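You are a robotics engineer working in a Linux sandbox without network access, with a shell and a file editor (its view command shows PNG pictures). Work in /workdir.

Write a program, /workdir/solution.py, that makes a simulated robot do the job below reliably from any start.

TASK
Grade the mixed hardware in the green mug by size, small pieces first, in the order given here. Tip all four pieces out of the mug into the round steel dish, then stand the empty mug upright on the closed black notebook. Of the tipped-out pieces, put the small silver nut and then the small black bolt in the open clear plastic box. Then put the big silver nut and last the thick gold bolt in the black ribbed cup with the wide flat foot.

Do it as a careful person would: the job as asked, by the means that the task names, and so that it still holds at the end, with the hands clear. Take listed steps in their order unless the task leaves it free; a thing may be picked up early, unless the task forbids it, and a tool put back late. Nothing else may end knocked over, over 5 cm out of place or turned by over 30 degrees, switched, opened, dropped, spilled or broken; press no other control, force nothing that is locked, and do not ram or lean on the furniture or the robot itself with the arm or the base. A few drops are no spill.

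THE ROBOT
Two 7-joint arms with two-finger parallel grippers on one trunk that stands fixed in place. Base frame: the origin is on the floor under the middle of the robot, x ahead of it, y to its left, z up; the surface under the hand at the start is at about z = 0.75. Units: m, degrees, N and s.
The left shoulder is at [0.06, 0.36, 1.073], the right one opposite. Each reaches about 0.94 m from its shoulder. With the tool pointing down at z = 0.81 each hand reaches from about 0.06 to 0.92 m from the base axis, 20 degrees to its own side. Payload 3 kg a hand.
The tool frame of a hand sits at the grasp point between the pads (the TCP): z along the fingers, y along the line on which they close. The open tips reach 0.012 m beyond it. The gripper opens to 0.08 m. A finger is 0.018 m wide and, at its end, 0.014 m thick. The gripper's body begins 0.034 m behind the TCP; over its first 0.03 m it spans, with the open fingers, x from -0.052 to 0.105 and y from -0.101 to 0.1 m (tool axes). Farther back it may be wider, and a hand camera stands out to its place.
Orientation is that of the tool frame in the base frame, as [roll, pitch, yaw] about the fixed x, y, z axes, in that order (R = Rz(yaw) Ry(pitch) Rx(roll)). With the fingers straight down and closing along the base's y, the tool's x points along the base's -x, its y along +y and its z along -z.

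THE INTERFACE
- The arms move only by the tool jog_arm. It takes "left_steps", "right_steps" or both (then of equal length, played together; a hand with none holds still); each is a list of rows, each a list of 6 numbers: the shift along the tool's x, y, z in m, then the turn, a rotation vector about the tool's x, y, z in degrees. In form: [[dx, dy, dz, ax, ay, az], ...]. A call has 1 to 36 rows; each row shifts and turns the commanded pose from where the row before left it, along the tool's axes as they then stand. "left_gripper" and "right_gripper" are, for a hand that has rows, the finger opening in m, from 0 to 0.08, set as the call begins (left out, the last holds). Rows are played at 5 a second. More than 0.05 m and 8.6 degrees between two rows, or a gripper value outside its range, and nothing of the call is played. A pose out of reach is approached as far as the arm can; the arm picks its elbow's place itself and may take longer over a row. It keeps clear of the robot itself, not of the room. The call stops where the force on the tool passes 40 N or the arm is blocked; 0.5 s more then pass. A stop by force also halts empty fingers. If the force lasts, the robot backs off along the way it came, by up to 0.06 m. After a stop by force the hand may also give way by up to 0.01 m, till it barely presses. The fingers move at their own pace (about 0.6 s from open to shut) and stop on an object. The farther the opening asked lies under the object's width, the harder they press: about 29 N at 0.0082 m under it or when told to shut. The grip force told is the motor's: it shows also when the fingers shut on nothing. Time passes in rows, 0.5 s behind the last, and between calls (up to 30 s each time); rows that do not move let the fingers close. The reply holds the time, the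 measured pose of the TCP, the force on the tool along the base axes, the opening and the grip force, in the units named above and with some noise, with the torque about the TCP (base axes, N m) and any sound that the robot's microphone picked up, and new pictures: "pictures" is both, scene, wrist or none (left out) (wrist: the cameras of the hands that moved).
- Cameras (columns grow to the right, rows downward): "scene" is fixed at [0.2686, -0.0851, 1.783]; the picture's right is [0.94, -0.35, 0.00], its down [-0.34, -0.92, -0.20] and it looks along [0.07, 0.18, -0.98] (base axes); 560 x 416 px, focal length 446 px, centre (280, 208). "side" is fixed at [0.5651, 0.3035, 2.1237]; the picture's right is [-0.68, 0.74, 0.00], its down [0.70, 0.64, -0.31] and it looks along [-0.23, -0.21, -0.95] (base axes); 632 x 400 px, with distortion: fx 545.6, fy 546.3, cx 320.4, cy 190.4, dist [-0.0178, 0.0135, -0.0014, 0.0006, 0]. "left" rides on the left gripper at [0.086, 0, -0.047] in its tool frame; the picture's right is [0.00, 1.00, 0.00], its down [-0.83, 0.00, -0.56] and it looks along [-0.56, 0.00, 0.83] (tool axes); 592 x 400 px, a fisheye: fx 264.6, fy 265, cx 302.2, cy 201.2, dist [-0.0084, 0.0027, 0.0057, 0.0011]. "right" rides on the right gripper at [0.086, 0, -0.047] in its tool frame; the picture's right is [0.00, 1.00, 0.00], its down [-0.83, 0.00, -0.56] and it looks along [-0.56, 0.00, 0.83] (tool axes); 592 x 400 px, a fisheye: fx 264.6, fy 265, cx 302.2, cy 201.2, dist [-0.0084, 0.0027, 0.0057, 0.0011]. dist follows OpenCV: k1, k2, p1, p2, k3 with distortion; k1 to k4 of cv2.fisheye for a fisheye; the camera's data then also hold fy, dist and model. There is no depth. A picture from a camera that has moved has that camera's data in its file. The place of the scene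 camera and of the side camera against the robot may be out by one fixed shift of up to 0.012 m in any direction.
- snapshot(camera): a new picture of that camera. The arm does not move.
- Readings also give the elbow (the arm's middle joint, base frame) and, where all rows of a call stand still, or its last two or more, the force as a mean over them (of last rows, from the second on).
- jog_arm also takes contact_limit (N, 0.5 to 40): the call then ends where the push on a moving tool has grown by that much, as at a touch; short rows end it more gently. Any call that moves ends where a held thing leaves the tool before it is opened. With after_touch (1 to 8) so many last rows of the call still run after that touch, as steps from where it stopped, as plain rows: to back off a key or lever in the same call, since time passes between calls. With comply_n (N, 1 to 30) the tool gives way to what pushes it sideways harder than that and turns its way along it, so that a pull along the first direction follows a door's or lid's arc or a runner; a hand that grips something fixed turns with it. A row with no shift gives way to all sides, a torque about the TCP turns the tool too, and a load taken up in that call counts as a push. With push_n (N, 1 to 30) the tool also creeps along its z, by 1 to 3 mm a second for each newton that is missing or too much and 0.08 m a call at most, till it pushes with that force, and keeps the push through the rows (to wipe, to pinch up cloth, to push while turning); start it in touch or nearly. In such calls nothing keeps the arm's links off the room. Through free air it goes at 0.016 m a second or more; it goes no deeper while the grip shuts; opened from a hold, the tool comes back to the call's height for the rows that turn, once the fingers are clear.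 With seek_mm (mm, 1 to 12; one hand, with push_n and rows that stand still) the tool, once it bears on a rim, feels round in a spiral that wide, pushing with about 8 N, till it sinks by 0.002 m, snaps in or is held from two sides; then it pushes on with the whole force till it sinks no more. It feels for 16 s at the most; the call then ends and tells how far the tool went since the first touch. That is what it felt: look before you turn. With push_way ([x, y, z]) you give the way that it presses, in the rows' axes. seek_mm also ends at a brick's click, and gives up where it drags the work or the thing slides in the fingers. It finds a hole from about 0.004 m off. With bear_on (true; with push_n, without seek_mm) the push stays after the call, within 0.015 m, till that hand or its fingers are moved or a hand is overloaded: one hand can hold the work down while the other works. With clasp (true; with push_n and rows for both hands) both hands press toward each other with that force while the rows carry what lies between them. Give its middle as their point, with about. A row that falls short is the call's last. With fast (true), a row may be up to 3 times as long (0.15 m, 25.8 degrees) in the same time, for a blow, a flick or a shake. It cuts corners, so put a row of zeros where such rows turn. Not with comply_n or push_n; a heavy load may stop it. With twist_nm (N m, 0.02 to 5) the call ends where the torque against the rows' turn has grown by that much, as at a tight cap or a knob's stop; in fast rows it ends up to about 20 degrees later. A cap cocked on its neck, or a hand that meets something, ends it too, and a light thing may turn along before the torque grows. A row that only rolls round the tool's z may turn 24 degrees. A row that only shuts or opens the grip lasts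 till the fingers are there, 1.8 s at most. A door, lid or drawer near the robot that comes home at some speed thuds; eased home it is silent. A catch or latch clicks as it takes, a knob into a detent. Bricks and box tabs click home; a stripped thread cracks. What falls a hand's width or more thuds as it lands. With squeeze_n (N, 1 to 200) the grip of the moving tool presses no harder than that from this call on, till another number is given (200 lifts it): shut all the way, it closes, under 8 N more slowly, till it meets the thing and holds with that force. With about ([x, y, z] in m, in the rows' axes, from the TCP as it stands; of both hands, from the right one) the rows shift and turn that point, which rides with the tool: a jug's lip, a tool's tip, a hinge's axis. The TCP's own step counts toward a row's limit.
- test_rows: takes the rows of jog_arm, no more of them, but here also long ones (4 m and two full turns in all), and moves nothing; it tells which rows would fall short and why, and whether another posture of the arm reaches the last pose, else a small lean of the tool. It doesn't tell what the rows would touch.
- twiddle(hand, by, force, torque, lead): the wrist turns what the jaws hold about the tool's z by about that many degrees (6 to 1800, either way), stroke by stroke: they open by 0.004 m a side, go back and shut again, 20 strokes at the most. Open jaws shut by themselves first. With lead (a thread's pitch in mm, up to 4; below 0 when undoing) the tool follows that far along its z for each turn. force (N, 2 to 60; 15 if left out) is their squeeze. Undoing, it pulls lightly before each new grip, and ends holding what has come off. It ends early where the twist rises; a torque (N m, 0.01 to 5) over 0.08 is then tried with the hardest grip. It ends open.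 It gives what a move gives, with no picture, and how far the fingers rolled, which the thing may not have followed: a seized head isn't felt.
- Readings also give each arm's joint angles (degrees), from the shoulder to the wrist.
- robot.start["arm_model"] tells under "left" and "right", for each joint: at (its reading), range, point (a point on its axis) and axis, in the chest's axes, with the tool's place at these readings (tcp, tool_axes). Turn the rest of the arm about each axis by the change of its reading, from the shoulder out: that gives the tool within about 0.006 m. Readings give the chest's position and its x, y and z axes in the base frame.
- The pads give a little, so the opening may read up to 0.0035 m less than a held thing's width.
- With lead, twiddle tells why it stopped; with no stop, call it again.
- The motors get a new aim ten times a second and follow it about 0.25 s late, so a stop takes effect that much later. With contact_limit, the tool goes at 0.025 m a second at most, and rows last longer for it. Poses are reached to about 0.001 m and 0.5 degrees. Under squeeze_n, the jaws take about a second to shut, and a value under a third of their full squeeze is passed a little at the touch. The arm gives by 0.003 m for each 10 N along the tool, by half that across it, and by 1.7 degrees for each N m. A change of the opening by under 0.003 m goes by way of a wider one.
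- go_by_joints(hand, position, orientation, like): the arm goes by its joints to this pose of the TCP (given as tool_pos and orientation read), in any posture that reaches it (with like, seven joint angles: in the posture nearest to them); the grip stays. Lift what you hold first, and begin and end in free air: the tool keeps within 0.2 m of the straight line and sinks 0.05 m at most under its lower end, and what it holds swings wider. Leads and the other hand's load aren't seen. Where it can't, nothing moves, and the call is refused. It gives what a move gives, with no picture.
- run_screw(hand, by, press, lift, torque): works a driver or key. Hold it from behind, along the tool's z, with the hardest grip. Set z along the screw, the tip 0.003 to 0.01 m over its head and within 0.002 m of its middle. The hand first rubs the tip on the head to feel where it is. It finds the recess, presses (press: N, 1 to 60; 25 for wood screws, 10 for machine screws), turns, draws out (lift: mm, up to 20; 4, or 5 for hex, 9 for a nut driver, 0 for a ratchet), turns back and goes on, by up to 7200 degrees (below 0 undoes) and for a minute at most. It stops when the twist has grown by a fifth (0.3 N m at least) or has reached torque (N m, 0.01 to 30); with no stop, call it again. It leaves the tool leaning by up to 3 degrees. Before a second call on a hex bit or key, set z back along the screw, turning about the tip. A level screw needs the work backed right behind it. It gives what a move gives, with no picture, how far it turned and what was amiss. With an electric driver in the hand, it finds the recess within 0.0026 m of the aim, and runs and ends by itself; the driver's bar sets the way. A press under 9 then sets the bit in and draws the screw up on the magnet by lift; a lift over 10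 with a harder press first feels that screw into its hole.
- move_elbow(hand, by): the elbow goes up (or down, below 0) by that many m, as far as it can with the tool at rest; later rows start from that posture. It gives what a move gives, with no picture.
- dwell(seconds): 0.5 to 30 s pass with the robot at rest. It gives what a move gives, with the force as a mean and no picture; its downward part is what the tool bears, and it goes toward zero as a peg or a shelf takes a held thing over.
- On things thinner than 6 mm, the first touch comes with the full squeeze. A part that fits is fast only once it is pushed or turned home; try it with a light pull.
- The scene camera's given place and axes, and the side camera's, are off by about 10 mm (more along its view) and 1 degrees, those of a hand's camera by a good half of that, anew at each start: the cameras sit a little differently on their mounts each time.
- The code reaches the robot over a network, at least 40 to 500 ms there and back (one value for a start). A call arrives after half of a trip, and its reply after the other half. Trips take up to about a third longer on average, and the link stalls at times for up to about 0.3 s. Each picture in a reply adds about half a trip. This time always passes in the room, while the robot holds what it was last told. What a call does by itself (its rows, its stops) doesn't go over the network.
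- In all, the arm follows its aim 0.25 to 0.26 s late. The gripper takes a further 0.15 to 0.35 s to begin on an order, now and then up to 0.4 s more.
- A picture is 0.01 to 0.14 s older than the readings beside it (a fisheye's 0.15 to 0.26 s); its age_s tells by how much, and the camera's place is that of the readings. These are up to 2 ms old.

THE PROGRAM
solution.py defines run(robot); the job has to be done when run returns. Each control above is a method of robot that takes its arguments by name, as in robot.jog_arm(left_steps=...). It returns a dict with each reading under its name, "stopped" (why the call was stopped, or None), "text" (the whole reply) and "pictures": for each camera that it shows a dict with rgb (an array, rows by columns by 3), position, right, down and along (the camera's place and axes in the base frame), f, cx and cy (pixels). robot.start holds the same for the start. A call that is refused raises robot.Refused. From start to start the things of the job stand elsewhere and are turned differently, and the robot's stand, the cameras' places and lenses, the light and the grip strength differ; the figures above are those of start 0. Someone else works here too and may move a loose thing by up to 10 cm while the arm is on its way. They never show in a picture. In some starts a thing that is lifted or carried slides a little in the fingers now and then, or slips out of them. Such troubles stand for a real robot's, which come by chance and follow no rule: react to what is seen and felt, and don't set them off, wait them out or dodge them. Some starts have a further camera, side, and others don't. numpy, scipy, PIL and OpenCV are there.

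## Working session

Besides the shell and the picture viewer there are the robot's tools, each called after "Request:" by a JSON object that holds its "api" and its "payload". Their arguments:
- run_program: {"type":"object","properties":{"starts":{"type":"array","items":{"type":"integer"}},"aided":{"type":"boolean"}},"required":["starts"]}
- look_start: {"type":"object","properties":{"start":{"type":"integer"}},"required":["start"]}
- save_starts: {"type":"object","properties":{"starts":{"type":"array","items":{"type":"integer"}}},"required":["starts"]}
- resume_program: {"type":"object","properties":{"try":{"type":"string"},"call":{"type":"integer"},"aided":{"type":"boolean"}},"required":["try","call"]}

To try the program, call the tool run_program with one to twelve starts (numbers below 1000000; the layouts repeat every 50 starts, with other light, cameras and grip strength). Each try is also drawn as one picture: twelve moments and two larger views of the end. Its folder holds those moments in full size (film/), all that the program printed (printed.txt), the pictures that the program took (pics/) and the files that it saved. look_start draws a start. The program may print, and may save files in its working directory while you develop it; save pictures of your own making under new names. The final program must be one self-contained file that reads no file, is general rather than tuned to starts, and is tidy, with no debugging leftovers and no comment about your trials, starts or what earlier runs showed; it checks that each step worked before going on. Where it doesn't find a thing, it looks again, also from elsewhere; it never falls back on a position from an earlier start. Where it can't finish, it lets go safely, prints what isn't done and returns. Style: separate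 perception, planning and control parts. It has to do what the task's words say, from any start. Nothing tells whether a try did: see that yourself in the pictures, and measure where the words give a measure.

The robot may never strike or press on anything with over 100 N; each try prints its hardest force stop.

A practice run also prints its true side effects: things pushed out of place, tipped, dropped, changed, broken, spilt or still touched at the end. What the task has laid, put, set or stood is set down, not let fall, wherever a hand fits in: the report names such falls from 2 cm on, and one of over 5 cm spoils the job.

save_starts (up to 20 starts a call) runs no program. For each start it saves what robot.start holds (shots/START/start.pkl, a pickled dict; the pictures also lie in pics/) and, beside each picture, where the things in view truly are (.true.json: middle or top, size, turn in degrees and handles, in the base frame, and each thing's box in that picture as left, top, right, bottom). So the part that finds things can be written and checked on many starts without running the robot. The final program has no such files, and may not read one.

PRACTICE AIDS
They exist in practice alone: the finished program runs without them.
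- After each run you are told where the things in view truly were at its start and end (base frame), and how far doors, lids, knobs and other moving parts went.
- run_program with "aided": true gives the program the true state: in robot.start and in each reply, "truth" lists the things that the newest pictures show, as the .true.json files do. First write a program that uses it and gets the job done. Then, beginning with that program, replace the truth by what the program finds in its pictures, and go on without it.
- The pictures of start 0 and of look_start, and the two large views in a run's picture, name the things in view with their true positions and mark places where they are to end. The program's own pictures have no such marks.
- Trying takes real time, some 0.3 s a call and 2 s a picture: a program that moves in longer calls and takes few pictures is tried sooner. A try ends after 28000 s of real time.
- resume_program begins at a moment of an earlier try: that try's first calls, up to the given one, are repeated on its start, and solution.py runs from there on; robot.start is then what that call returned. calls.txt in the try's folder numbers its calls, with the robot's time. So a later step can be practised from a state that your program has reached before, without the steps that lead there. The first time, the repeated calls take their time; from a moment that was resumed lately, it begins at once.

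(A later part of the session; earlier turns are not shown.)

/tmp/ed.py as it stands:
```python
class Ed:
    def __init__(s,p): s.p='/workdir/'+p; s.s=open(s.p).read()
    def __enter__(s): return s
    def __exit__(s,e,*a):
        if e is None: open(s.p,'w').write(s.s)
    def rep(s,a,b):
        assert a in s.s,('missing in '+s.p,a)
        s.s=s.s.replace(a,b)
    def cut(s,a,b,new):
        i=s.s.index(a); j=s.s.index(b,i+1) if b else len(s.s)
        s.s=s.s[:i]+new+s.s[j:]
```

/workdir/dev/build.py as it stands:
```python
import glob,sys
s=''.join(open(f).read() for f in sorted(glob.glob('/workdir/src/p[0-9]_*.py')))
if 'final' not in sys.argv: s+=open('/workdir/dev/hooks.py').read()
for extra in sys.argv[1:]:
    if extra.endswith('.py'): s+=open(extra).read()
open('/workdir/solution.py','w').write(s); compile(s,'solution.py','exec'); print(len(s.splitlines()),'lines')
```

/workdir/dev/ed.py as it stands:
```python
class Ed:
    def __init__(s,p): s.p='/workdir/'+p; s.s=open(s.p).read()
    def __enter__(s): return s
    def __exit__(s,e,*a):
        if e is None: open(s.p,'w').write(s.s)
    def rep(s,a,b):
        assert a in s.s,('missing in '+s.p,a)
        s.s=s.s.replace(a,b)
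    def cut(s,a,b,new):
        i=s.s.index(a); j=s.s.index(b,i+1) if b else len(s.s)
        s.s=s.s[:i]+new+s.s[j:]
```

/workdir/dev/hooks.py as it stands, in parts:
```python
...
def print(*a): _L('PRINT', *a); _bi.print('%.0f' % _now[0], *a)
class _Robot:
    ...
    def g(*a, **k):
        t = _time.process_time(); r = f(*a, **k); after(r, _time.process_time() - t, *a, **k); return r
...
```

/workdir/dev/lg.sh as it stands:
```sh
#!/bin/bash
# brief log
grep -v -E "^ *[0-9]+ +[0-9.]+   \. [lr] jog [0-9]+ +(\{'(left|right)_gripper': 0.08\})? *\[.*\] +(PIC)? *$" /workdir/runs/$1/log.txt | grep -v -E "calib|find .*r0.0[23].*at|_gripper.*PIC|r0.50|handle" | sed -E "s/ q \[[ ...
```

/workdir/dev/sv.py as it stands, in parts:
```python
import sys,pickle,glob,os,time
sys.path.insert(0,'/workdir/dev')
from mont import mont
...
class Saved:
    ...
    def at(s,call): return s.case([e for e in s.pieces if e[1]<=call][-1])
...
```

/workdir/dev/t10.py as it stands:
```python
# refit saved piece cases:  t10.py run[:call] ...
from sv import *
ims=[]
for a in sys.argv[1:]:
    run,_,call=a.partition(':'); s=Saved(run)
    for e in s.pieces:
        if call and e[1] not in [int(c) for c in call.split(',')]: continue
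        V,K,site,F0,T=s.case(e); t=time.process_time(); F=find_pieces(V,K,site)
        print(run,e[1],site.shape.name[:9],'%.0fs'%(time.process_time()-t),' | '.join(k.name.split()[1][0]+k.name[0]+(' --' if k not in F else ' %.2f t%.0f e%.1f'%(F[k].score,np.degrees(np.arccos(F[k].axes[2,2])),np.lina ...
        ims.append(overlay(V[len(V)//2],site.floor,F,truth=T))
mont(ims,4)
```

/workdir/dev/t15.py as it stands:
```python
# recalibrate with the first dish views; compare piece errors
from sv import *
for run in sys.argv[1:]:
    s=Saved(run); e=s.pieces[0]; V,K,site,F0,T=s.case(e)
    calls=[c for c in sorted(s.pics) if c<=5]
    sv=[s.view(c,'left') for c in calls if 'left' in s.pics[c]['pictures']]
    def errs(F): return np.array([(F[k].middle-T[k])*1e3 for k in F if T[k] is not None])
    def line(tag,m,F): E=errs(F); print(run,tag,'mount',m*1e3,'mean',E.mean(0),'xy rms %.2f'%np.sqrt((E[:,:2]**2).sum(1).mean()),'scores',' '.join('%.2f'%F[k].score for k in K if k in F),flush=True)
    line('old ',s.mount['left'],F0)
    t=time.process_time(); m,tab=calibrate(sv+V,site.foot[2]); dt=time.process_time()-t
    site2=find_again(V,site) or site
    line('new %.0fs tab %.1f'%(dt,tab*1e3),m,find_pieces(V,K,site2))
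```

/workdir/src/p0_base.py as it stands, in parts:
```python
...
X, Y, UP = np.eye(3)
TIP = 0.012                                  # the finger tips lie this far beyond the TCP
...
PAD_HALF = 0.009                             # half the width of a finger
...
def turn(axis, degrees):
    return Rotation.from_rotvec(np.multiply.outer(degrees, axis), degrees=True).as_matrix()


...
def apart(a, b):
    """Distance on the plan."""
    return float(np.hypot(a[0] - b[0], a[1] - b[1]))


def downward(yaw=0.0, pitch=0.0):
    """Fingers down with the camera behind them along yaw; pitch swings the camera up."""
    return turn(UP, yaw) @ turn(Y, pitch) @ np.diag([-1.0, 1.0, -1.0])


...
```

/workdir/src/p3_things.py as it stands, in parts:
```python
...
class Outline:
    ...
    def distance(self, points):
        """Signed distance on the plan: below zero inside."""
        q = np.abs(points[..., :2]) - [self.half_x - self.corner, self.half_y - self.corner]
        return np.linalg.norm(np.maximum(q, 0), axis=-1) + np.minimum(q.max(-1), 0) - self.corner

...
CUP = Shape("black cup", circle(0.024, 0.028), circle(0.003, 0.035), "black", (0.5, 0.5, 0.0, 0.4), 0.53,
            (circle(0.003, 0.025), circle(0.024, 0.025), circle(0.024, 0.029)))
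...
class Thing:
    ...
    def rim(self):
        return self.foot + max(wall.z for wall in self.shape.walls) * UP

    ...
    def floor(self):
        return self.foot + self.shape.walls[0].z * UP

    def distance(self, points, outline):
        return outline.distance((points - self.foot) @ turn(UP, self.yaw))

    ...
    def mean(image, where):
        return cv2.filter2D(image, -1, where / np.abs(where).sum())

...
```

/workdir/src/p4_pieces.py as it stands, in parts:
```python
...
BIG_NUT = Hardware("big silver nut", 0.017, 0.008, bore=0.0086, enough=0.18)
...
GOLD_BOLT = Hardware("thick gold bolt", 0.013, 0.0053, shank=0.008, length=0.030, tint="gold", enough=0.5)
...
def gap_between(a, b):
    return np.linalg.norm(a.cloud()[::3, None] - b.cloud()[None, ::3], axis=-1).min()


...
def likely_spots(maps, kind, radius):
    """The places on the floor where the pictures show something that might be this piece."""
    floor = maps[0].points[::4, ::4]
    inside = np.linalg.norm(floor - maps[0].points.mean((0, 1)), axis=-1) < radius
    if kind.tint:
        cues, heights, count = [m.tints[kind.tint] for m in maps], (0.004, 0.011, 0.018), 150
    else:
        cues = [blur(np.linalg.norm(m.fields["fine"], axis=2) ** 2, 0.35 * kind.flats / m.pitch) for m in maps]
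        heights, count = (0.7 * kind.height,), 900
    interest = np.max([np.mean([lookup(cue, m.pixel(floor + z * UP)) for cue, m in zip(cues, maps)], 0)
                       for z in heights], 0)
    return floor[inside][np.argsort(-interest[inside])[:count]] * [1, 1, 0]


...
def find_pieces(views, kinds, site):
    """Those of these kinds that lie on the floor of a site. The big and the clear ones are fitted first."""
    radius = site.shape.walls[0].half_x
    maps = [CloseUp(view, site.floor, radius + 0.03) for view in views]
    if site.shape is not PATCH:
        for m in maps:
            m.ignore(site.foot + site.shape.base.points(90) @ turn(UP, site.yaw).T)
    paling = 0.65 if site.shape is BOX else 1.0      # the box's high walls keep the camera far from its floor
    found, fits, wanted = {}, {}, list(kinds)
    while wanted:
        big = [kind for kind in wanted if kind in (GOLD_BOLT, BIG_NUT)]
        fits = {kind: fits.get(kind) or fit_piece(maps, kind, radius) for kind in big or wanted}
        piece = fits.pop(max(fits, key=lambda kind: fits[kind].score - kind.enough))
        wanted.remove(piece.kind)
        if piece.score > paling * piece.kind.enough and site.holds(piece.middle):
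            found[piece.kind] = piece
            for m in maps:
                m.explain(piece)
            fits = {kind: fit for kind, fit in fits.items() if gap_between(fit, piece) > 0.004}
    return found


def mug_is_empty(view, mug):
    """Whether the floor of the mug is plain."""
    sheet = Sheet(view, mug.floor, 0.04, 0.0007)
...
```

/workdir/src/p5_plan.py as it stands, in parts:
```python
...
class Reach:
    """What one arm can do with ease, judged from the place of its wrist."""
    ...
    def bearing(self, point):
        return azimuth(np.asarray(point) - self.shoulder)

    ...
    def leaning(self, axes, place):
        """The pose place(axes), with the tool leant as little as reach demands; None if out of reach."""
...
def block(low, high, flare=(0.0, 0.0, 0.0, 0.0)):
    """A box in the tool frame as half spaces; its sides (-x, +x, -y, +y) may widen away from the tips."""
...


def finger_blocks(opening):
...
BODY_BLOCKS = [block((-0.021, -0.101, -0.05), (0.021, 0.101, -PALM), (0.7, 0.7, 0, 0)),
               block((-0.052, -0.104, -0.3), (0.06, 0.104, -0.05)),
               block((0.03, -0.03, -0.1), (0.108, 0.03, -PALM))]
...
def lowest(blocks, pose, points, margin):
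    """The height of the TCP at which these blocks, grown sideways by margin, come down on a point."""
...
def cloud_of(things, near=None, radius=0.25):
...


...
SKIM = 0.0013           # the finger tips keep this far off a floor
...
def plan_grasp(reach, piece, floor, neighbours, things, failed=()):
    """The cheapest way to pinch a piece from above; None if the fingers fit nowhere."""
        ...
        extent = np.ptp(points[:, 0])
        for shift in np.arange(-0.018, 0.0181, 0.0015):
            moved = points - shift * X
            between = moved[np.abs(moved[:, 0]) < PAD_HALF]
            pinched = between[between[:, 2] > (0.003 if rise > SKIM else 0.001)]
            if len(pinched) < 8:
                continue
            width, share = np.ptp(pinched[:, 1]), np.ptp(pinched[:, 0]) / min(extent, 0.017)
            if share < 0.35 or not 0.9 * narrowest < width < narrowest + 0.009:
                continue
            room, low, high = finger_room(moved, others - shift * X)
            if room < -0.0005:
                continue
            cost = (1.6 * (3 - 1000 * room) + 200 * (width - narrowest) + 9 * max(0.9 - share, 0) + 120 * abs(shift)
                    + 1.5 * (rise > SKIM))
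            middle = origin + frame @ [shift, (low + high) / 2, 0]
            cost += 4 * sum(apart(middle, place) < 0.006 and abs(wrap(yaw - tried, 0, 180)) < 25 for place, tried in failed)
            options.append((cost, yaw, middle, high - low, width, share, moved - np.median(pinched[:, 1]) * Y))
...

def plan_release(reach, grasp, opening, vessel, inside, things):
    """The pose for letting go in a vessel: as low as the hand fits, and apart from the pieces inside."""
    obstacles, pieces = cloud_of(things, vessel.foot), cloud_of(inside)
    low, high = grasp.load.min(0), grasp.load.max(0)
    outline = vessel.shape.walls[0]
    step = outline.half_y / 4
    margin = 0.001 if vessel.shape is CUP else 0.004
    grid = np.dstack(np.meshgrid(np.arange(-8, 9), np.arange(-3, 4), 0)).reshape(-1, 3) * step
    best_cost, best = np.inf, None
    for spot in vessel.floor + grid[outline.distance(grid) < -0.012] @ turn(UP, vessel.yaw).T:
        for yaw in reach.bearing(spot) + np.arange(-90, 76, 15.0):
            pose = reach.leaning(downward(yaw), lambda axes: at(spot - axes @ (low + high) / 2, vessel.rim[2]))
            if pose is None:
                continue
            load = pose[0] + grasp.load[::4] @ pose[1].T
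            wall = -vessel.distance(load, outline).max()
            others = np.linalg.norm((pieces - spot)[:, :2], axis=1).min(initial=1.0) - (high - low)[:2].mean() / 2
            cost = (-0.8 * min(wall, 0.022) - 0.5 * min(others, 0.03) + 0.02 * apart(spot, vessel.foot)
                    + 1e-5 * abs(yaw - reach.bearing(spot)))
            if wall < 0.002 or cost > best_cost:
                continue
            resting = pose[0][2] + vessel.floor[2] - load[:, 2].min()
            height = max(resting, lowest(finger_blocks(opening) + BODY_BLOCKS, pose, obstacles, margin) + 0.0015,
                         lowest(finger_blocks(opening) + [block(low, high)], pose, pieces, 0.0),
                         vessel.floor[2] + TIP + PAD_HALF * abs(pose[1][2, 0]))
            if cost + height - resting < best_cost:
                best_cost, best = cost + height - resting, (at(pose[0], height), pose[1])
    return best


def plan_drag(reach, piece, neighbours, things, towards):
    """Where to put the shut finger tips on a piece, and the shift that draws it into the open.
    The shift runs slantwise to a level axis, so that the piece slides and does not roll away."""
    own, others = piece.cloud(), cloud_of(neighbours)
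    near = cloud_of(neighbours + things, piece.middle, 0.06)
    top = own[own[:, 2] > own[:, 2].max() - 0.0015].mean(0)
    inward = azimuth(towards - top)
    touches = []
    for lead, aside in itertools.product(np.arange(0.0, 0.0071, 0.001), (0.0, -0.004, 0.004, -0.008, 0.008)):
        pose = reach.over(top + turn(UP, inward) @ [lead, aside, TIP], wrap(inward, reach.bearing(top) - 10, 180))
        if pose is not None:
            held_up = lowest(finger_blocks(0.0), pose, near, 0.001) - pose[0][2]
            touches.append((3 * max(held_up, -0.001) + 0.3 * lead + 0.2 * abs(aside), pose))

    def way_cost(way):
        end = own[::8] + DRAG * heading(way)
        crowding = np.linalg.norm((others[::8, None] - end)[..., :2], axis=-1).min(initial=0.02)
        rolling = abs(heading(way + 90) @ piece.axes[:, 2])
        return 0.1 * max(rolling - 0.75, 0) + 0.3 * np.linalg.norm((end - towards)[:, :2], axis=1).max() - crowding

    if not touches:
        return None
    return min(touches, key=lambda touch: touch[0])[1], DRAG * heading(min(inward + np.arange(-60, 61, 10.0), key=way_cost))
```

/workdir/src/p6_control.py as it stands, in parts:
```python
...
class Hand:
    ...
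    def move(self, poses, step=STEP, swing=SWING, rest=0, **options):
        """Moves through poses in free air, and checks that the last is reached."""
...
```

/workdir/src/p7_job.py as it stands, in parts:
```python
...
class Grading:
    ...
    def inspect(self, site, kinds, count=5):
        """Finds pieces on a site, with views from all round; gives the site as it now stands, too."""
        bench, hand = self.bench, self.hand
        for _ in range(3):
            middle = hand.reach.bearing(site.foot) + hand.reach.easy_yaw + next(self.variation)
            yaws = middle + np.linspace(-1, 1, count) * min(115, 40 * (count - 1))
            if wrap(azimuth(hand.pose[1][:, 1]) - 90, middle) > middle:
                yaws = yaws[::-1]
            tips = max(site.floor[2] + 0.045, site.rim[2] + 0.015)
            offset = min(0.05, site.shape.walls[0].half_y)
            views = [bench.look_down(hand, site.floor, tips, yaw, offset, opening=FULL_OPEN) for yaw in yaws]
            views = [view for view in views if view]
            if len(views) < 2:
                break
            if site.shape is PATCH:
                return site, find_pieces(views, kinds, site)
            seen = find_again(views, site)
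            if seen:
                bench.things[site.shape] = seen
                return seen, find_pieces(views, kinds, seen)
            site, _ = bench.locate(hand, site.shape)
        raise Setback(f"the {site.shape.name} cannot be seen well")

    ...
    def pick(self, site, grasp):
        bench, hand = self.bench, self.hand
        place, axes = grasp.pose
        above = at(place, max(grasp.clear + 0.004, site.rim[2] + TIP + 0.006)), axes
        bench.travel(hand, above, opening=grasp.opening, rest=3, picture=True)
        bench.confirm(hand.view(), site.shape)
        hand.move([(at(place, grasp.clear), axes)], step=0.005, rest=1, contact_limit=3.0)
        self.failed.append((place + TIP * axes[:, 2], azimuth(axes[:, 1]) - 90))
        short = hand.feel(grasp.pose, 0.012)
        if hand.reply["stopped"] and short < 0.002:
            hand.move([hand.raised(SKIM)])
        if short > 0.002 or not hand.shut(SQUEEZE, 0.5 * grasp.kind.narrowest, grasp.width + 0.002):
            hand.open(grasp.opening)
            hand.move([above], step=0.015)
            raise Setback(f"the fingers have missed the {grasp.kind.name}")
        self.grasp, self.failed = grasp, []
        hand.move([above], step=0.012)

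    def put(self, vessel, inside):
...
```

```bash
cd /workdir && cat > /tmp/e.py <<'E'
import sys; sys.path.insert(0,'/workdir/dev')
from ed import Ed
with Ed('src/p4_pieces.py') as e:
    e.rep('''    """The places on the floor where the pictures show something that might be this piece."""''','''    """The places where the pictures show something that might be this piece; a bolt may also lie on top of another."""''')
    e.rep('''    return floor[inside][np.argsort(-interest[inside])[:count]] * [1, 1, 0]
''','''    spots = floor[inside][np.argsort(-interest[inside])[:count]] * [1, 1, 0]
    return np.vstack([spots, spots + 0.013 * UP]) if kind.shank else spots
''')
    e.rep('''            fits = {kind: fit for kind, fit in fits.items() if gap_between(fit, piece) > 0.004}
    return found
''','''            fits = {kind: fit for kind, fit in fits.items() if gap_between(fit, piece) > 0.004}
    floating = min([piece.bottom - site.floor[2] for piece in found.values()] + [0.0045])
    for piece in found.values():                     # the lowest piece truly lies on the floor
        piece.middle = piece.middle - floating * UP
    return found
''')
with Ed('src/p5_plan.py') as e:
    e.rep('''            if share < 0.35 or not 0.9 * narrowest < width < narrowest + 0.009:
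''','''            tapers = np.ptp(between[between[:, 2] > 0, 1]) > width + 0.0015
            if share < 0.35 or tapers or not 0.9 * narrowest < width < narrowest + 0.009:
''')
    e.cut('def plan_release(','def plan_drag(','''def plan_release(reach, grasp, opening, vessel, inside, things):
    """The pose for letting go in a vessel: as low as the hand fits, apart from the pieces inside, and
    not where the piece would stay perched on a tall one."""
    obstacles, pieces = cloud_of(things, vessel.foot), cloud_of(inside)
    tall = pieces[pieces[:, 2] > vessel.floor[2] + 0.012]
    low, high = grasp.load.min(0), grasp.load.max(0)
    outline = vessel.shape.walls[0]
    margin, span = (0.001, np.linspace(-1, 1, 15)) if vessel.shape is CUP else (0.004, np.linspace(-1, 1, 9))
    grid = np.dstack(np.meshgrid(span * (outline.half_x - 0.012), span * (outline.half_y - 0.012), 0)).reshape(-1, 3)
    best_cost, best = np.inf, None
    for spot in vessel.floor + grid[outline.distance(grid) < -0.011] @ turn(UP, vessel.yaw).T:
        to_pieces, to_tall = (np.linalg.norm((cloud - spot)[:, :2], axis=1).min(initial=1.0) for cloud in (pieces, tall))
        spot_cost = (-0.5 * min(to_pieces - (high - low)[:2].mean() / 2, 0.03) - 3 * min(to_tall, 0.006)
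                     + 0.02 * apart(spot, vessel.foot))
        for yaw in reach.bearing(spot) + np.arange(-90, 76, 15.0):
            pose = reach.leaning(downward(yaw), lambda axes: at(spot - axes @ (low + high) / 2, vessel.rim[2]))
            if pose is None:
                continue
            load = pose[0] + grasp.load[::4] @ pose[1].T
            wall = -vessel.distance(load, outline).max()
            cost = spot_cost - 0.8 * min(wall, 0.022) + 1e-5 * abs(yaw - reach.bearing(spot))
            if wall < 0.0012 or cost > best_cost:
                continue
            resting = pose[0][2] + vessel.floor[2] - load[:, 2].min()
            height = max(resting, lowest(finger_blocks(opening) + BODY_BLOCKS, pose, obstacles, margin) + 0.0015,
                         lowest(finger_blocks(opening) + [block(low, high)], pose, pieces, 0.0),
                         vessel.floor[2] + TIP + SKIM + PAD_HALF * abs(pose[1][2, 0]))
            if cost + height - resting < best_cost:
                best_cost, best = cost + height - resting, (at(pose[0], height), pose[1])
    return best


''')
with Ed('src/p7_job.py') as e:
    e.rep('''        self.grasp, self.failed = grasp, []
        hand.move([above], step=0.012)
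''','''        self.grasp = grasp
        hand.move([above], step=0.012)
        self.failed = []
''')
    e.rep("offset = min(0.05, site.shape.walls[0].half_y)","offset = min(0.05, site.shape.top.half_y + 0.012)")
E
python3 /tmp/e.py && OMP_NUM_THREADS=1 python3 dev/t10.py 016_start19:144,126 016_start17:221,101 015_start2:137,74 015_start4:124 015_start9:60 && cat > dev/t16.py <<'E'
from sv import *
s=Saved('016_start19'); reach=Reach([0.06,0.36,1.073])
V,K,site,F,T=s.at(131); g=plan_grasp(reach,F[GOLD_BOLT],site.floor[2],[],[site])
for run,call in (('016_start19',126),('015_start2',119),('015_start10',119),('016_start17',203),('015_start5',111)):
    V,K,cup,F,T=Saved(run).at(call); F=find_pieces(V,K,cup); n=F[BIG_NUT]; t=time.process_time()
    p=plan_release(reach,g,0.012,cup,[n],[cup]); load=p[0]+g.load@p[1].T; mid=(load.min(0)+load.max(0))/2
    print(run,'%.1fs'%(time.process_time()-t),'stands',n.stands,'in nut frame',((mid-n.middle)*[1,1,0])@n.axes*1e3,'angle %.0f'%np.degrees(np.arccos(abs(p[1][:,1]@n.axes[:,2]))),'tips %.1f'%((p[0][2]-TIP-cup.floor[2])*1e3),'wall %.1f'%(-cup.distance(load,CUP.walls[0]).max()*1e3))
s=Saved('016_start17')
for c in (90,101,156,190):
    V,K,site,F,T=s.at(c); F=find_pieces(V,K,site); g=plan_grasp(reach,F[BIG_NUT],site.floor[2],[F[GOLD_BOLT]],[site]); print(c,g and (g.cost,g.width,g.pose[0]*1e3,g.firm))
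E
OMP_NUM_THREADS=1 python3 dev/t16.py
```

```text
016_start19 126 black cup 1s sb 0.48 t98 e0.8
016_start19 144 black cup 2s gt 0.95 t90 e1.1 | sb 0.25 t102 e9.4
016_start17 101 steel dis 3s sb 0.32 t88 e1.6 | gt 0.78 t95 e1.1
016_start17 221 black cup 2s gt 0.94 t143 e3.4 | sb 0.25 t98 e17.2
015_start2 74 clear box 2s bs 0.97 t96 e1.1 | ss 0.24 t81 e0.5
015_start2 137 black cup 1s gt 0.93 t5 e0.9 | sb 0.40 t100 e2.0
015_start4 124 clear box 2s bs 1.25 t89 e0.6 | ss 0.35 t10 e0.7
015_start9 60 clear box 3s bs 1.13 t93 e0.3 | ss 0.34 t7 e0.8
016_start19 1.0s stands True in nut frame [-1.6 -0.1 12.3] angle 9 tips 22.5 wall 1.1
015_start2 1.1s stands True in nut frame [-2.3  2.1 12.1] angle 22 tips 22.5 wall 1.8
015_start10 1.2s stands True in nut frame [-0.6  3.7 10.6] angle 17 tips 22.5 wall 0.9
016_start17 0.6s stands True in nut frame [ -0.5 -11.4   1.5] angle 2 tips 18.6 wall 4.2
015_start5 0.7s stands False in nut frame [ 1.6 -0.1  0.3] angle 74 tips 13.9 wall 6.0
90 (np.float64(9.023417101600819), np.float64(0.014283327599303359), array([362.9,  16.6, 777.6]), np.False_)
101 (np.float64(10.555674954969726), np.float64(0.01632698399591911), array([364.6,  17.9, 777.6]), np.False_)
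156 None
190 (np.float64(0.4741014333096729), np.float64(0.010370507166548354), array([382.8,  -2.4, 777.6]), np.True_)
```

```bash
cd /workdir && cat > /tmp/e.py <<'E'
import sys; sys.path.insert(0,'/workdir/dev')
from ed import Ed
with Ed('src/p5_plan.py') as e:
    e.rep("- 3 * min(to_tall, 0.006)","- 4 * min(to_tall, 0.0045)")
    e.rep("cost = spot_cost - 0.8 * min(wall, 0.022) + 1e-5","cost = spot_cost - 0.8 * min(wall, 0.022) - 2 * min(wall, 0.004) + 1e-5")
    e.rep("load = pose[0] + grasp.load[::4] @ pose[1].T","load = pose[0] + grasp.load[::2] @ pose[1].T")
E
python3 /tmp/e.py && OMP_NUM_THREADS=1 python3 dev/t16.py | head -5 && python3 dev/build.py
```

```text
016_start19 1.0s stands True in nut frame [-1.4 -0.8 10.6] angle 9 tips 22.5 wall 2.4
015_start2 1.2s stands True in nut frame [-2.3  0.4 11.6] angle 12 tips 22.5 wall 2.5
015_start10 1.0s stands True in nut frame [-0.4  0.6  8. ] angle 3 tips 22.5 wall 2.4
016_start17 0.9s stands True in nut frame [ -0.5 -10.3   1.8] angle 46 tips 18.2 wall 5.6
015_start5 1.0s stands False in nut frame [ 1.6 -0.1  0.3] angle 74 tips 13.9 wall 6.0
1663 lines
```

Request:
{"api": "run_program", "payload": {"starts": [19,20,21,22,23,24,25,26], "aided": true}}

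```text
start 19: the program ran to its end; ended at 573 s after 135 calls; force stops 0; side effects: none; picture: runs/017_start19/film.png
truly, at the start (base frame, m): mug middle [0.35, -0.248, 0.797], turned -90.0 degrees; steel parts dish middle [0.303, -0.065, 0.771], turned -15.0 degrees; notebook middle [0.602, -0.118, 0.756], turned 177.0 degrees; spares box middle [0.329, 0.296, 0.78], turned 61.0 degrees; short five-millimetre bolt middle [0.331, -0.239, 0.76], turned -85.0 degrees; ten-millimetre nut middle [0.346, -0.212, 0.761], turned -90.0 degrees; ribbed end cap middle [0.509, 0.075, 0.762], turned 80.0 degrees; short eight-millimetre bolt middle [0.371, -0.234, 0.762], turned -90.0 degrees; vented controller lid middle [0.559, 0.278, 0.784], turned -61.0 degrees; black controller box middle [0.566, 0.281, 0.766], turned -69.0 degrees; yellow bolt middle [0.515, -0.29, 0.768], turned -78.0 degrees; yellow nut middle [0.515, -0.29, 0.764], turned -78.0 degrees; big silver bolt middle [0.55, -0.35, 0.771], turned -78.0 degrees; big silver nut middle [0.55, -0.35, 0.765], turned -78.0 degrees; small black pot middle [0.84, 0.073, 0.767], turned -90.0 degrees; long six-millimetre bolt middle [0.868, 0.19, 0.754], turned 143.0 degrees
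truly, at the end (base frame, m): mug middle [0.591, -0.13, 0.81], turned -131.0 degrees; steel parts dish middle [0.303, -0.065, 0.771], turned -15.0 degrees; notebook middle [0.602, -0.118, 0.756], turned 177.0 degrees; spares box middle [0.329, 0.296, 0.78], turned 61.0 degrees; short five-millimetre bolt middle [0.312, 0.276, 0.757], turned -32.0 degrees; ten-millimetre nut middle [0.51, 0.075, 0.758], turned -92.0 degrees; ribbed end cap middle [0.509, 0.075, 0.762], turned 80.0 degrees; short eight-millimetre bolt middle [0.508, 0.076, 0.766], turned -33.0 degrees; soldering iron middle [0.644, -0.565, 0.793], turned -90.0 degrees; big silver bolt middle [0.55, -0.35, 0.771], turned -78.0 degrees; big silver nut middle [0.55, -0.35, 0.765], turned -78.0 degrees; yellow bolt middle [0.515, -0.29, 0.768], turned -78.0 degrees; yellow nut middle [0.515, -0.29, 0.764], turned -78.0 degrees; green circuit board middle [0.63, -0.45, 0.76], turned -82.0 degrees; soldering iron cord middle [0.581, -0.651, 0.757]; vented controller lid middle [0.559, 0.278, 0.784], turned -61.0 degrees
truly, parts that move: controller power button slides from 0 (shut) to 2 (open) mm: -0 at the start, -0 to -0 on the way, -0 at the end
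167 the small silver nut is not in the clear box: the fingers have missed the thick gold bolt; trying again

start 20: the program ran to its end; ended at 421 s after 115 calls; force stops 0; side effects: none; picture: runs/017_start20/film.png
truly, at the start (base frame, m): mug middle [0.35, -0.198, 0.797], turned -90.0 degrees; steel parts dish middle [0.414, 0.065, 0.771], turned 87.0 degrees; notebook middle [0.56, -0.11, 0.756], turned -90.0 degrees; spares box middle [0.37, 0.388, 0.78], turned -140.0 degrees; short five-millimetre bolt middle [0.331, -0.189, 0.76], turned -85.0 degrees; ten-millimetre nut middle [0.346, -0.162, 0.761], turned -90.0 degrees; ribbed end cap middle [0.644, 0.093, 0.762], turned -73.0 degrees; short eight-millimetre bolt middle [0.371, -0.184, 0.762], turned -90.0 degrees; vented controller lid middle [0.559, 0.328, 0.784], turned -61.0 degrees; big silver bolt middle [0.55, -0.3, 0.771], turned -78.0 degrees; big silver nut middle [0.55, -0.3, 0.765], turned -78.0 degrees; yellow bolt middle [0.515, -0.24, 0.768], turned -78.0 degrees; yellow nut middle [0.515, -0.24, 0.764], turned -78.0 degrees; black controller box middle [0.566, 0.331, 0.766], turned -69.0 degrees; green circuit board middle [0.63, -0.4, 0.76], turned -82.0 degrees; soldering iron middle [0.644, -0.515, 0.793], turned -90.0 degrees
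truly, at the end (base frame, m): mug middle [0.551, -0.124, 0.81], turned -131.0 degrees; steel parts dish middle [0.414, 0.065, 0.771], turned 87.0 degrees; notebook middle [0.56, -0.11, 0.756], turned -90.0 degrees; spares box middle [0.37, 0.388, 0.78], turned -140.0 degrees; short five-millimetre bolt middle [0.348, 0.361, 0.757], turned 31.0 degrees; ten-millimetre nut middle [0.646, 0.093, 0.758], turned 35.0 degrees; ribbed end cap middle [0.644, 0.093, 0.762], turned -73.0 degrees; short eight-millimetre bolt middle [0.641, 0.098, 0.766], turned -31.0 degrees; soldering iron middle [0.644, -0.515, 0.793], turned -90.0 degrees; vented controller lid middle [0.559, 0.328, 0.784], turned -61.0 degrees; soldering iron cord middle [0.581, -0.601, 0.757]; black controller box middle [0.566, 0.331, 0.766], turned -69.0 degrees; big silver bolt middle [0.55, -0.3, 0.771], turned -78.0 degrees; big silver nut middle [0.55, -0.3, 0.765], turned -78.0 degrees; green circuit board middle [0.63, -0.4, 0.76], turned -82.0 degrees; soldering iron rest middle [0.65, -0.515, 0.778], turned -90.0 degrees
truly, parts that move: controller power button slides from 0 (shut) to 2 (open) mm: -0 at the start, -0 to -0 on the way, -0 at the end

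start 21: the program ran to its end; ended at 359 s after 97 calls; force stops 0; side effects: none; picture: runs/017_start21/film.png
truly, at the start (base frame, m): mug middle [0.35, -0.248, 0.797], turned -90.0 degrees; steel parts dish middle [0.417, 0.106, 0.771], turned 100.0 degrees; notebook middle [0.584, -0.142, 0.756], turned 92.0 degrees; spares box middle [0.337, 0.364, 0.78], turned 83.0 degrees; short five-millimetre bolt middle [0.331, -0.239, 0.76], turned -85.0 degrees; ten-millimetre nut middle [0.346, -0.212, 0.761], turned -90.0 degrees; ribbed end cap middle [0.738, 0.123, 0.762], turned 151.0 degrees; short eight-millimetre bolt middle [0.371, -0.234, 0.762], turned -90.0 degrees; vented controller lid middle [0.559, 0.278, 0.784], turned -61.0 degrees; big silver bolt middle [0.55, -0.35, 0.771], turned -78.0 degrees; big silver nut middle [0.55, -0.35, 0.765], turned -78.0 degrees; yellow bolt middle [0.515, -0.29, 0.768], turned -78.0 degrees; yellow nut middle [0.515, -0.29, 0.764], turned -78.0 degrees; black controller box middle [0.566, 0.281, 0.766], turned -69.0 degrees; green circuit board middle [0.63, -0.45, 0.76], turned -82.0 degrees; soldering iron middle [0.644, -0.565, 0.793], turned -90.0 degrees
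truly, at the end (base frame, m): mug middle [0.571, -0.154, 0.81], turned -132.0 degrees; steel parts dish middle [0.417, 0.106, 0.771], turned 100.0 degrees; notebook middle [0.584, -0.142, 0.756], turned 92.0 degrees; spares box middle [0.337, 0.364, 0.78], turned 83.0 degrees; ten-millimetre nut middle [0.738, 0.123, 0.758], turned 41.0 degrees; ribbed end cap middle [0.738, 0.123, 0.762], turned 151.0 degrees; short eight-millimetre bolt middle [0.739, 0.123, 0.766], turned 161.0 degrees; soldering iron middle [0.644, -0.565, 0.793], turned -90.0 degrees; big silver bolt middle [0.55, -0.35, 0.771], turned -78.0 degrees; big silver nut middle [0.55, -0.35, 0.765], turned -78.0 degrees; yellow bolt middle [0.515, -0.29, 0.768], turned -78.0 degrees; yellow nut middle [0.515, -0.29, 0.764], turned -78.0 degrees; green circuit board middle [0.63, -0.45, 0.76], turned -82.0 degrees; soldering iron cord middle [0.581, -0.651, 0.757]; vented controller lid middle [0.559, 0.278, 0.784], turned -61.0 degrees; long six-millimetre bolt middle [0.646, 0.462, 0.754], turned 110.0 degrees
truly, parts that move: touch pad slides from 0 (shut) to 1 (open) mm: -0 at the start, -0 to -0 on the way, -0 at the end; controller power button slides from 0 (shut) to 2 (open) mm: -0 at the start, -0 to -0 on the way, -0 at the end

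start 22: the program ran to its end; ended at 363 s after 98 calls; force stops 0; side effects: none; picture: runs/017_start22/film.png
truly, at the start (base frame, m): mug middle [0.35, -0.248, 0.797], turned -90.0 degrees; steel parts dish middle [0.341, -0.041, 0.771], turned 99.0 degrees; notebook middle [0.579, -0.14, 0.756], turned -172.0 degrees; spares box middle [0.383, 0.292, 0.78], turned 88.0 degrees; short five-millimetre bolt middle [0.331, -0.239, 0.76], turned -85.0 degrees; ten-millimetre nut middle [0.346, -0.212, 0.761], turned -90.0 degrees; ribbed end cap middle [0.553, 0.146, 0.762], turned 162.0 degrees; short eight-millimetre bolt middle [0.371, -0.234, 0.762], turned -90.0 degrees; big silver bolt middle [0.55, -0.35, 0.771], turned -78.0 degrees; big silver nut middle [0.55, -0.35, 0.765], turned -78.0 degrees; yellow bolt middle [0.515, -0.29, 0.768], turned -78.0 degrees; yellow nut middle [0.515, -0.29, 0.764], turned -78.0 degrees; vented controller lid middle [0.559, 0.278, 0.784], turned -61.0 degrees; green circuit board middle [0.63, -0.45, 0.76], turned -82.0 degrees; black controller box middle [0.566, 0.281, 0.766], turned -69.0 degrees; soldering iron middle [0.644, -0.565, 0.793], turned -90.0 degrees
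truly, at the end (base frame, m): mug middle [0.566, -0.153, 0.81], turned -134.0 degrees; steel parts dish middle [0.341, -0.041, 0.771], turned 98.0 degrees; notebook middle [0.579, -0.14, 0.756], turned -172.0 degrees; spares box middle [0.383, 0.292, 0.78], turned 88.0 degrees; short five-millimetre bolt middle [0.371, 0.251, 0.757], turned -130.0 degrees; ten-millimetre nut middle [0.538, 0.145, 0.762], turned -180.0 degrees; ribbed end cap middle [0.553, 0.146, 0.762], turned 162.0 degrees; short eight-millimetre bolt middle [0.553, 0.148, 0.759], turned 79.0 degrees; soldering iron middle [0.644, -0.565, 0.793], turned -90.0 degrees; big silver bolt middle [0.55, -0.35, 0.771], turned -78.0 degrees; big silver nut middle [0.55, -0.35, 0.765], turned -78.0 degrees; yellow bolt middle [0.515, -0.29, 0.768], turned -78.0 degrees; yellow nut middle [0.515, -0.29, 0.764], turned -78.0 degrees; green circuit board middle [0.63, -0.45, 0.76], turned -82.0 degrees; soldering iron cord middle [0.581, -0.651, 0.757]; vented controller lid middle [0.559, 0.278, 0.784], turned -61.0 degrees
truly, parts that move: controller power button slides from 0 (shut) to 2 (open) mm: -0 at the start, -0 to -0 on the way, -0 at the end

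start 23: the program ran to its end; ended at 434 s after 103 calls; force stops 0; side effects: none; picture: runs/017_start23/film.png
truly, at the start (base frame, m): mug middle [0.35, -0.248, 0.797], turned -90.0 degrees; steel parts dish middle [0.36, -0.084, 0.771], turned -178.0 degrees; notebook middle [0.575, -0.111, 0.756], turned 98.0 degrees; spares box middle [0.312, 0.312, 0.78], turned -166.0 degrees; short five-millimetre bolt middle [0.331, -0.239, 0.76], turned -85.0 degrees; ten-millimetre nut middle [0.346, -0.212, 0.761], turned -90.0 degrees; ribbed end cap middle [0.535, 0.094, 0.762], turned 0.0 degrees; short eight-millimetre bolt middle [0.371, -0.234, 0.762], turned -90.0 degrees; yellow bolt middle [0.515, -0.29, 0.768], turned -78.0 degrees; yellow nut middle [0.515, -0.29, 0.764], turned -78.0 degrees; big silver bolt middle [0.55, -0.35, 0.771], turned -78.0 degrees; big silver nut middle [0.55, -0.35, 0.765], turned -78.0 degrees; green circuit board middle [0.63, -0.45, 0.76], turned -82.0 degrees; soldering iron middle [0.644, -0.565, 0.793], turned -90.0 degrees
truly, at the end (base frame, m): mug middle [0.565, -0.121, 0.81], turned -134.0 degrees; steel parts dish middle [0.36, -0.084, 0.771], turned -178.0 degrees; notebook middle [0.575, -0.111, 0.756], turned 98.0 degrees; six-millimetre nut middle [0.309, 0.322, 0.756], turned 56.0 degrees; spares box middle [0.312, 0.312, 0.78], turned -166.0 degrees; short five-millimetre bolt middle [0.335, 0.316, 0.757], turned 28.0 degrees; ten-millimetre nut middle [0.533, 0.093, 0.758], turned 92.0 degrees; ribbed end cap middle [0.535, 0.094, 0.762], turned 0.0 degrees; short eight-millimetre bolt middle [0.538, 0.087, 0.767], turned 103.0 degrees; soldering iron middle [0.644, -0.565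, 0.793], turned -90.0 degrees; big silver bolt middle [0.55, -0.35, 0.771], turned -78.0 degrees; big silver nut middle [0.55, -0.35, 0.765], turned -78.0 degrees; yellow bolt middle [0.515, -0.29, 0.768], turned -78.0 degrees; yellow nut middle [0.515, -0.29, 0.764], turned -78.0 degrees; green circuit board middle [0.63, -0.45, 0.76], turned -82.0 degrees; soldering iron cord middle [0.581, -0.651, 0.757]
truly, parts that move: controller power button slides from 0 (shut) to 2 (open) mm: -0 at the start, -0 to -0 on the way, -0 at the end
360 the thick gold bolt is not in the black cup: the steel dish has moved; trying again

start 24: the program ran to its end; ended at 390 s after 97 calls; force stops 0; side effects: none; picture: runs/017_start24/film.png
truly, at the start (base frame, m): mug middle [0.35, -0.248, 0.797], turned -90.0 degrees; steel parts dish middle [0.321, -0.039, 0.771], turned -45.0 degrees; notebook middle [0.559, -0.111, 0.756], turned -91.0 degrees; six-millimetre nut middle [0.348, -0.248, 0.759], turned -90.0 degrees; spares box middle [0.285, 0.262, 0.78], turned -145.0 degrees; short five-millimetre bolt middle [0.331, -0.239, 0.76], turned -85.0 degrees; ten-millimetre nut middle [0.346, -0.212, 0.761], turned -90.0 degrees; ribbed end cap middle [0.729, 0.152, 0.762], turned -179.0 degrees; short eight-millimetre bolt middle [0.371, -0.234, 0.762], turned -90.0 degrees; yellow bolt middle [0.515, -0.29, 0.768], turned -78.0 degrees; yellow nut middle [0.515, -0.29, 0.764], turned -78.0 degrees; big silver bolt middle [0.55, -0.35, 0.771], turned -78.0 degrees; big silver nut middle [0.55, -0.35, 0.765], turned -78.0 degrees; vented controller lid middle [0.559, 0.278, 0.784], turned -61.0 degrees; green circuit board middle [0.63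, -0.45, 0.76], turned -82.0 degrees; black controller box middle [0.566, 0.281, 0.766], turned -69.0 degrees
truly, at the end (base frame, m): mug middle [0.55, -0.124, 0.81], turned -133.0 degrees; steel parts dish middle [0.321, -0.039, 0.771], turned -45.0 degrees; notebook middle [0.559, -0.111, 0.756], turned -91.0 degrees; six-millimetre nut middle [0.31, 0.268, 0.756], turned -151.0 degrees; spares box middle [0.285, 0.262, 0.78], turned -145.0 degrees; short five-millimetre bolt middle [0.256, 0.251, 0.757], turned -47.0 degrees; ten-millimetre nut middle [0.731, 0.151, 0.762], turned -17.0 degrees; ribbed end cap middle [0.729, 0.152, 0.762], turned -179.0 degrees; short eight-millimetre bolt middle [0.733, 0.159, 0.759], turned -17.0 degrees; soldering iron middle [0.644, -0.565, 0.793], turned -90.0 degrees; big silver bolt middle [0.55, -0.35, 0.771], turned -78.0 degrees; big silver nut middle [0.55, -0.35, 0.765], turned -78.0 degrees; yellow bolt middle [0.515, -0.29, 0.768], turned -78.0 degrees; yellow nut middle [0.515, -0.29, 0.764], turned -78.0 degrees; green circuit board middle [0.63, -0.45, 0.76], turned -82.0 degrees; soldering iron cord middle [0.581, -0.651, 0.757]
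truly, parts that move: controller power button slides from 0 (shut) to 2 (open) mm: -0 at the start, -0 to -0 on the way, -0 at the end

start 25: the program ran to its end; ended at 415 s after 106 calls; force stops 0; side effects: none; picture: runs/017_start25/film.png
truly, at the start (base frame, m): mug middle [0.4, -0.298, 0.797], turned -90.0 degrees; steel parts dish middle [0.367, -0.144, 0.771], turned 87.0 degrees; notebook middle [0.59, -0.163, 0.756], turned 178.0 degrees; six-millimetre nut middle [0.398, -0.298, 0.759], turned -90.0 degrees; spares box middle [0.449, 0.408, 0.78], turned -177.0 degrees; short five-millimetre bolt middle [0.381, -0.289, 0.76], turned -85.0 degrees; ten-millimetre nut middle [0.396, -0.262, 0.761], turned -90.0 degrees; ribbed end cap middle [0.645, 0.042, 0.762], turned -10.0 degrees; short eight-millimetre bolt middle [0.421, -0.284, 0.762], turned -90.0 degrees; yellow bolt middle [0.565, -0.34, 0.768], turned -78.0 degrees; yellow nut middle [0.565, -0.34, 0.764], turned -78.0 degrees; big silver bolt middle [0.6, -0.4, 0.771], turned -78.0 degrees; big silver nut middle [0.6, -0.4, 0.765], turned -78.0 degrees; vented controller lid middle [0.609, 0.228, 0.784], turned -61.0 degrees; black controller box middle [0.616, 0.231, 0.766], turned -69.0 degrees
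truly, at the end (base frame, m): mug middle [0.577, -0.177, 0.81], turned -135.0 degrees; steel parts dish middle [0.367, -0.144, 0.771], turned 87.0 degrees; notebook middle [0.59, -0.163, 0.756], turned 178.0 degrees; six-millimetre nut middle [0.448, 0.409, 0.756], turned 111.0 degrees; spares box middle [0.448, 0.408, 0.78], turned -177.0 degrees; short five-millimetre bolt middle [0.407, 0.408, 0.757], turned 70.0 degrees; ten-millimetre nut middle [0.646, 0.04, 0.758], turned -104.0 degrees; ribbed end cap middle [0.645, 0.042, 0.762], turned -10.0 degrees; short eight-millimetre bolt middle [0.649, 0.043, 0.766], turned -162.0 degrees; big silver bolt middle [0.6, -0.4, 0.771], turned -78.0 degrees; big silver nut middle [0.6, -0.4, 0.765], turned -78.0 degrees; yellow bolt middle [0.565, -0.34, 0.768], turned -78.0 degrees; yellow nut middle [0.565, -0.34, 0.764], turned -78.0 degrees; soldering iron middle [0.694, -0.615, 0.793], turned -90.0 degrees; green circuit board middle [0.68, -0.5, 0.76], turned -82.0 degrees
truly, parts that move: controller power button slides from 0 (shut) to 2 (open) mm: -0 at the start, -0 to -0 on the way, -0 at the end

start 26: the program ran to its end; ended at 617 s after 153 calls; force stops 0; side effects: none; picture: runs/017_start26/film.png
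truly, at the start (base frame, m): mug middle [0.4, -0.298, 0.797], turned -90.0 degrees; steel parts dish middle [0.364, -0.051, 0.771], turned -156.0 degrees; notebook middle [0.625, -0.197, 0.756], turned 87.0 degrees; spares box middle [0.434, 0.285, 0.78], turned -82.0 degrees; ten-millimetre nut middle [0.396, -0.262, 0.761], turned -90.0 degrees; ribbed end cap middle [0.802, 0.148, 0.762], turned 88.0 degrees; short eight-millimetre bolt middle [0.421, -0.284, 0.762], turned -90.0 degrees; vented controller lid middle [0.609, 0.228, 0.784], turned -61.0 degrees; black controller box middle [0.616, 0.231, 0.766], turned -69.0 degrees; small black pot middle [0.889, 0.023, 0.767], turned -90.0 degrees; yellow bolt middle [0.565, -0.34, 0.768], turned -78.0 degrees; yellow nut middle [0.565, -0.34, 0.764], turned -78.0 degrees; big silver bolt middle [0.6, -0.4, 0.771], turned -78.0 degrees; big silver nut middle [0.6, -0.4, 0.765], turned -78.0 degrees; six-millimetre washer middle [0.927, 0.072, 0.751], turned -65.0 degrees; long six-millimetre bolt middle [0.918, 0.141, 0.754], turned 143.0 degrees
truly, at the end (base frame, m): mug middle [0.612, -0.207, 0.81], turned -141.0 degrees; steel parts dish middle [0.364, -0.051, 0.771], turned -156.0 degrees; notebook middle [0.625, -0.197, 0.756], turned 87.0 degrees; six-millimetre nut middle [0.434, 0.285, 0.759], turned -12.0 degrees; spares box middle [0.434, 0.285, 0.78], turned -82.0 degrees; short five-millimetre bolt middle [0.436, 0.327, 0.757], turned 58.0 degrees; ten-millimetre nut middle [0.804, 0.147, 0.758], turned -150.0 degrees; ribbed end cap middle [0.802, 0.148, 0.762], turned 88.0 degrees; short eight-millimetre bolt middle [0.809, 0.146, 0.767], turned 164.0 degrees; big silver bolt middle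 [0.6, -0.4, 0.771], turned -78.0 degrees; big silver nut middle [0.6, -0.4, 0.765], turned -78.0 degrees; yellow bolt middle [0.565, -0.34, 0.768], turned -78.0 degrees; soldering iron middle [0.694, -0.615, 0.793], turned -90.0 degrees; green circuit board middle [0.68, -0.5, 0.76], turned -82.0 degrees
truly, parts that move: controller power button slides from 0 (shut) to 2 (open) mm: -0 at the start, -0 to -0 on the way, -0 at the end; touch pad slides from 0 (shut) to 1 (open) mm: -0 at the start, -0 to -0 on the way, -0 at the end
275 the small black bolt is not in the clear box: the fingers have missed the thick gold bolt; trying again
365 the small black bolt is not in the clear box: the fingers have missed the thick gold bolt; trying again
407 the small black bolt is not in the clear box: the fingers have missed the thick gold bolt; trying again
```

```bash
cd /workdir
ls runs/017_start26; echo "=== 26"; dev/lg.sh 017_start26 130 | grep -v -E "silhouette|find |piece small|g: 0.0[0-9]" | awk '$1>=55 && $1<=112' | uniq | head -62; echo "=== 19"; dev/lg.sh 017_start19 130 | grep -v -E "silhouette|find " | awk '$1>=29 && $1<=40' | uniq; grep "NOT THERE" runs/01[67]*/log.txt
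```

```text
calls.txt
film
film.png
log.txt
pics
printed.txt
saved.pkl
solution.py
=== 26
56 piece black bolt 0.94 tilt 89 at [-6.2 2.5 4.3] err [0.2 1.1 1.3]
56 piece big nut 0.61 tilt 7 at [-2.9 13.3 5.2] err [-0.5 -0.1 1.1]
56 piece gold bolt 0.98 tilt 96 at [-5.8 -6.1 6.4] err [0.6 0.5 1.3]
56 grasp gold bolt cost 5.7 width 12.1 open 28.5 at [367.7 -71.5 777.2] lean 0 0.2s
58 . l 5 c: 3.0 [368.2 -71.4 791.5] w28.9 
59 . l 8 c: 3.0 [367.7 -71.4 776.8] w28.9 
60 . l 3 g: 0.0 [367.8 -72.2 777.1] w0.0 
62 PRINT the black bolt is not in the clear box: the fingers have missed the gold bolt; trying again
67 piece black bolt 0.89 tilt 93 at [-12.6 8.4 3.5] err [-0.2 1. 0.4]
67 piece big nut 0.56 tilt 1 at [-1.6 16.3 4.4] err [-0.2 0.9 0.4]
67 piece gold bolt 0.96 tilt 94 at [-12.4 1.1 6.1] err [-0. 0.7 1. ]
67 grasp black bolt None 0.2s
67 grasp big nut firm cost 1.9 width 18.9 open 28.9 at [365. -30.3 777.2] lean 0 0.3s
69 . l 6 c: 3.0 [365.6 -30.7 787.1] w29.0 
70 . l 6 c: 3.0 [365.2 -31.1 776.7] w29.0 
71 . l 3 g: 0.0 [365.1 -31.1 776.9] w18.6 
72 release steel dish at [21.8 -8.6 13.3] tips 1.3 lean 0 0.3s
74 . l 11 c: 3.0 [385.8 -59.2 777.2] w18.6 
81 piece black bolt 0.95 tilt 91 at [-12.5 8.2 4.8] err [-0.1 0.8 1.7]
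81 piece big nut 0.55 tilt 5 at [23.9 -11.8 4.7] err [0.3 0.8 0.6]
81 piece gold bolt 0.95 tilt 94 at [-12.4 1.1 6.7] err [0. 0.7 1.6]
81 grasp gold bolt cost 10.9 width 13.4 open 27.4 at [335.2 -53. 777.2] lean 0 0.3s
83 . l 6 c: 3.0 [334.3 -54.5 785.8] w27.8 
84 . l 6 c: 3.0 [335.6 -52.3 777.4] w27.8 
85 . l 3 g: 0.0 [335.4 -52.2 777.4] w0.1 
87 PRINT the black bolt is not in the clear box: the fingers have missed the gold bolt; trying again
92 piece black bolt 1.09 tilt 93 at [-8.7 14.9 4.2] err [-0.3 0.5 1.2]
92 piece big nut 0.52 tilt 5 at [23.8 -11.8 4.8] err [0.2 0.8 0.7]
92 piece gold bolt 0.91 tilt 96 at [-5.1 4.1 6.3] err [0.3 0.7 1.2]
92 grasp gold bolt cost 9.7 width 15.9 open 31.5 at [345.1 -51.7 777.2] lean 0 0.3s
94 . l 6 c: 3.0 [345.2 -51.4 787.7] w32.1 
95 . l 7 c: 3.0 [344.9 -51.9 777.6] w32.1 
96 . l 3 g: 0.0 [344.9 -52. 777.7] w0.0 
98 PRINT the black bolt is not in the clear box: the fingers have missed the gold bolt; trying again
103 piece black bolt 1.11 tilt 90 at [-7.4 16.6 4.4] err [-0. 0.2 1.4]
103 piece big nut 0.51 tilt 4 at [25.3 -12.6 4.8] err [-0.3 1. 0.7]
103 piece gold bolt 1.07 tilt 97 at [5.2 6.4 6. ] err [0.6 1. 0.9]
103 grasp black bolt firm cost 5.2 width 9.8 open 20.8 at [344.4 -27.6 777.2] lean 0 0.2s
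105 . l 6 c: 3.0 [344.7 -27.8 786.5] w20.8 
106 . l 6 c: 3.0 [344. -27.4 777.3] w20.8 
107 . l 3 g: 0.0 [344. -27.3 777.3] w8.6 
109 release clear box at [-5.9 29.1 25.5] tips 13.5 lean 0 1.0s
111 . l 15 c: 3.0 [427.3 314.3 779.9] w8.6 
=== 19
29 piece small nut 0.41 tilt 5 at [-34.9 -7.4 3.2] err [-0.1 1.2 1.1]
29 piece black bolt 1.00 tilt 92 at [-13.3 -11.2 4.3] err [-0.5 0.4 1.2]
29 piece big nut 0.40 tilt 5 at [-36.9 -29.3 4.8] err [-1.1 1.3 0.6]
29 piece gold bolt 0.92 tilt 96 at [-41. 2.9 5.9] err [-0.2 1.5 0.8]
29 grasp small nut None 0.2s
29 grasp gold bolt firm cost 5.8 width 10.8 open 16.5 at [254.4 -60.7 777.2] lean 0 0.3s
31 . l 6 c: 3.0 [255. -61. 789.3] w16.8 
32 . l 8 c: 3.0 [254.7 -60.8 780.1] w16.8 STOP8
33 . l 3 g: 0.0165 [254.8 -60.9 780.2] w16.8 
34 PRINT the small nut is not in the clear box: the fingers have missed the gold bolt; trying again
39 piece small nut 0.35 tilt 10 at [-35. -6.9 3.5] err [-0.2 1.7 1.4]
39 piece black bolt 1.04 tilt 93 at [-13.5 -11.2 4.3] err [-0.7 0.4 1.1]
39 piece big nut 0.45 tilt 4 at [-37.1 -29.4 4.6] err [-1.3 1.2 0.5]
39 piece gold bolt 0.90 tilt 96 at [-41.1 3. 6.2] err [-0.3 1.6 1.1]
39 grasp small nut None 0.2s
39 grasp black bolt firm cost 0.5 width 4.9 open 14.9 at [293.6 -77. 777.2] lean 0 0.3s
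runs/017_start23/log.txt: 84 359.6 NOT THERE steel dish err [0.8 0. ]
```

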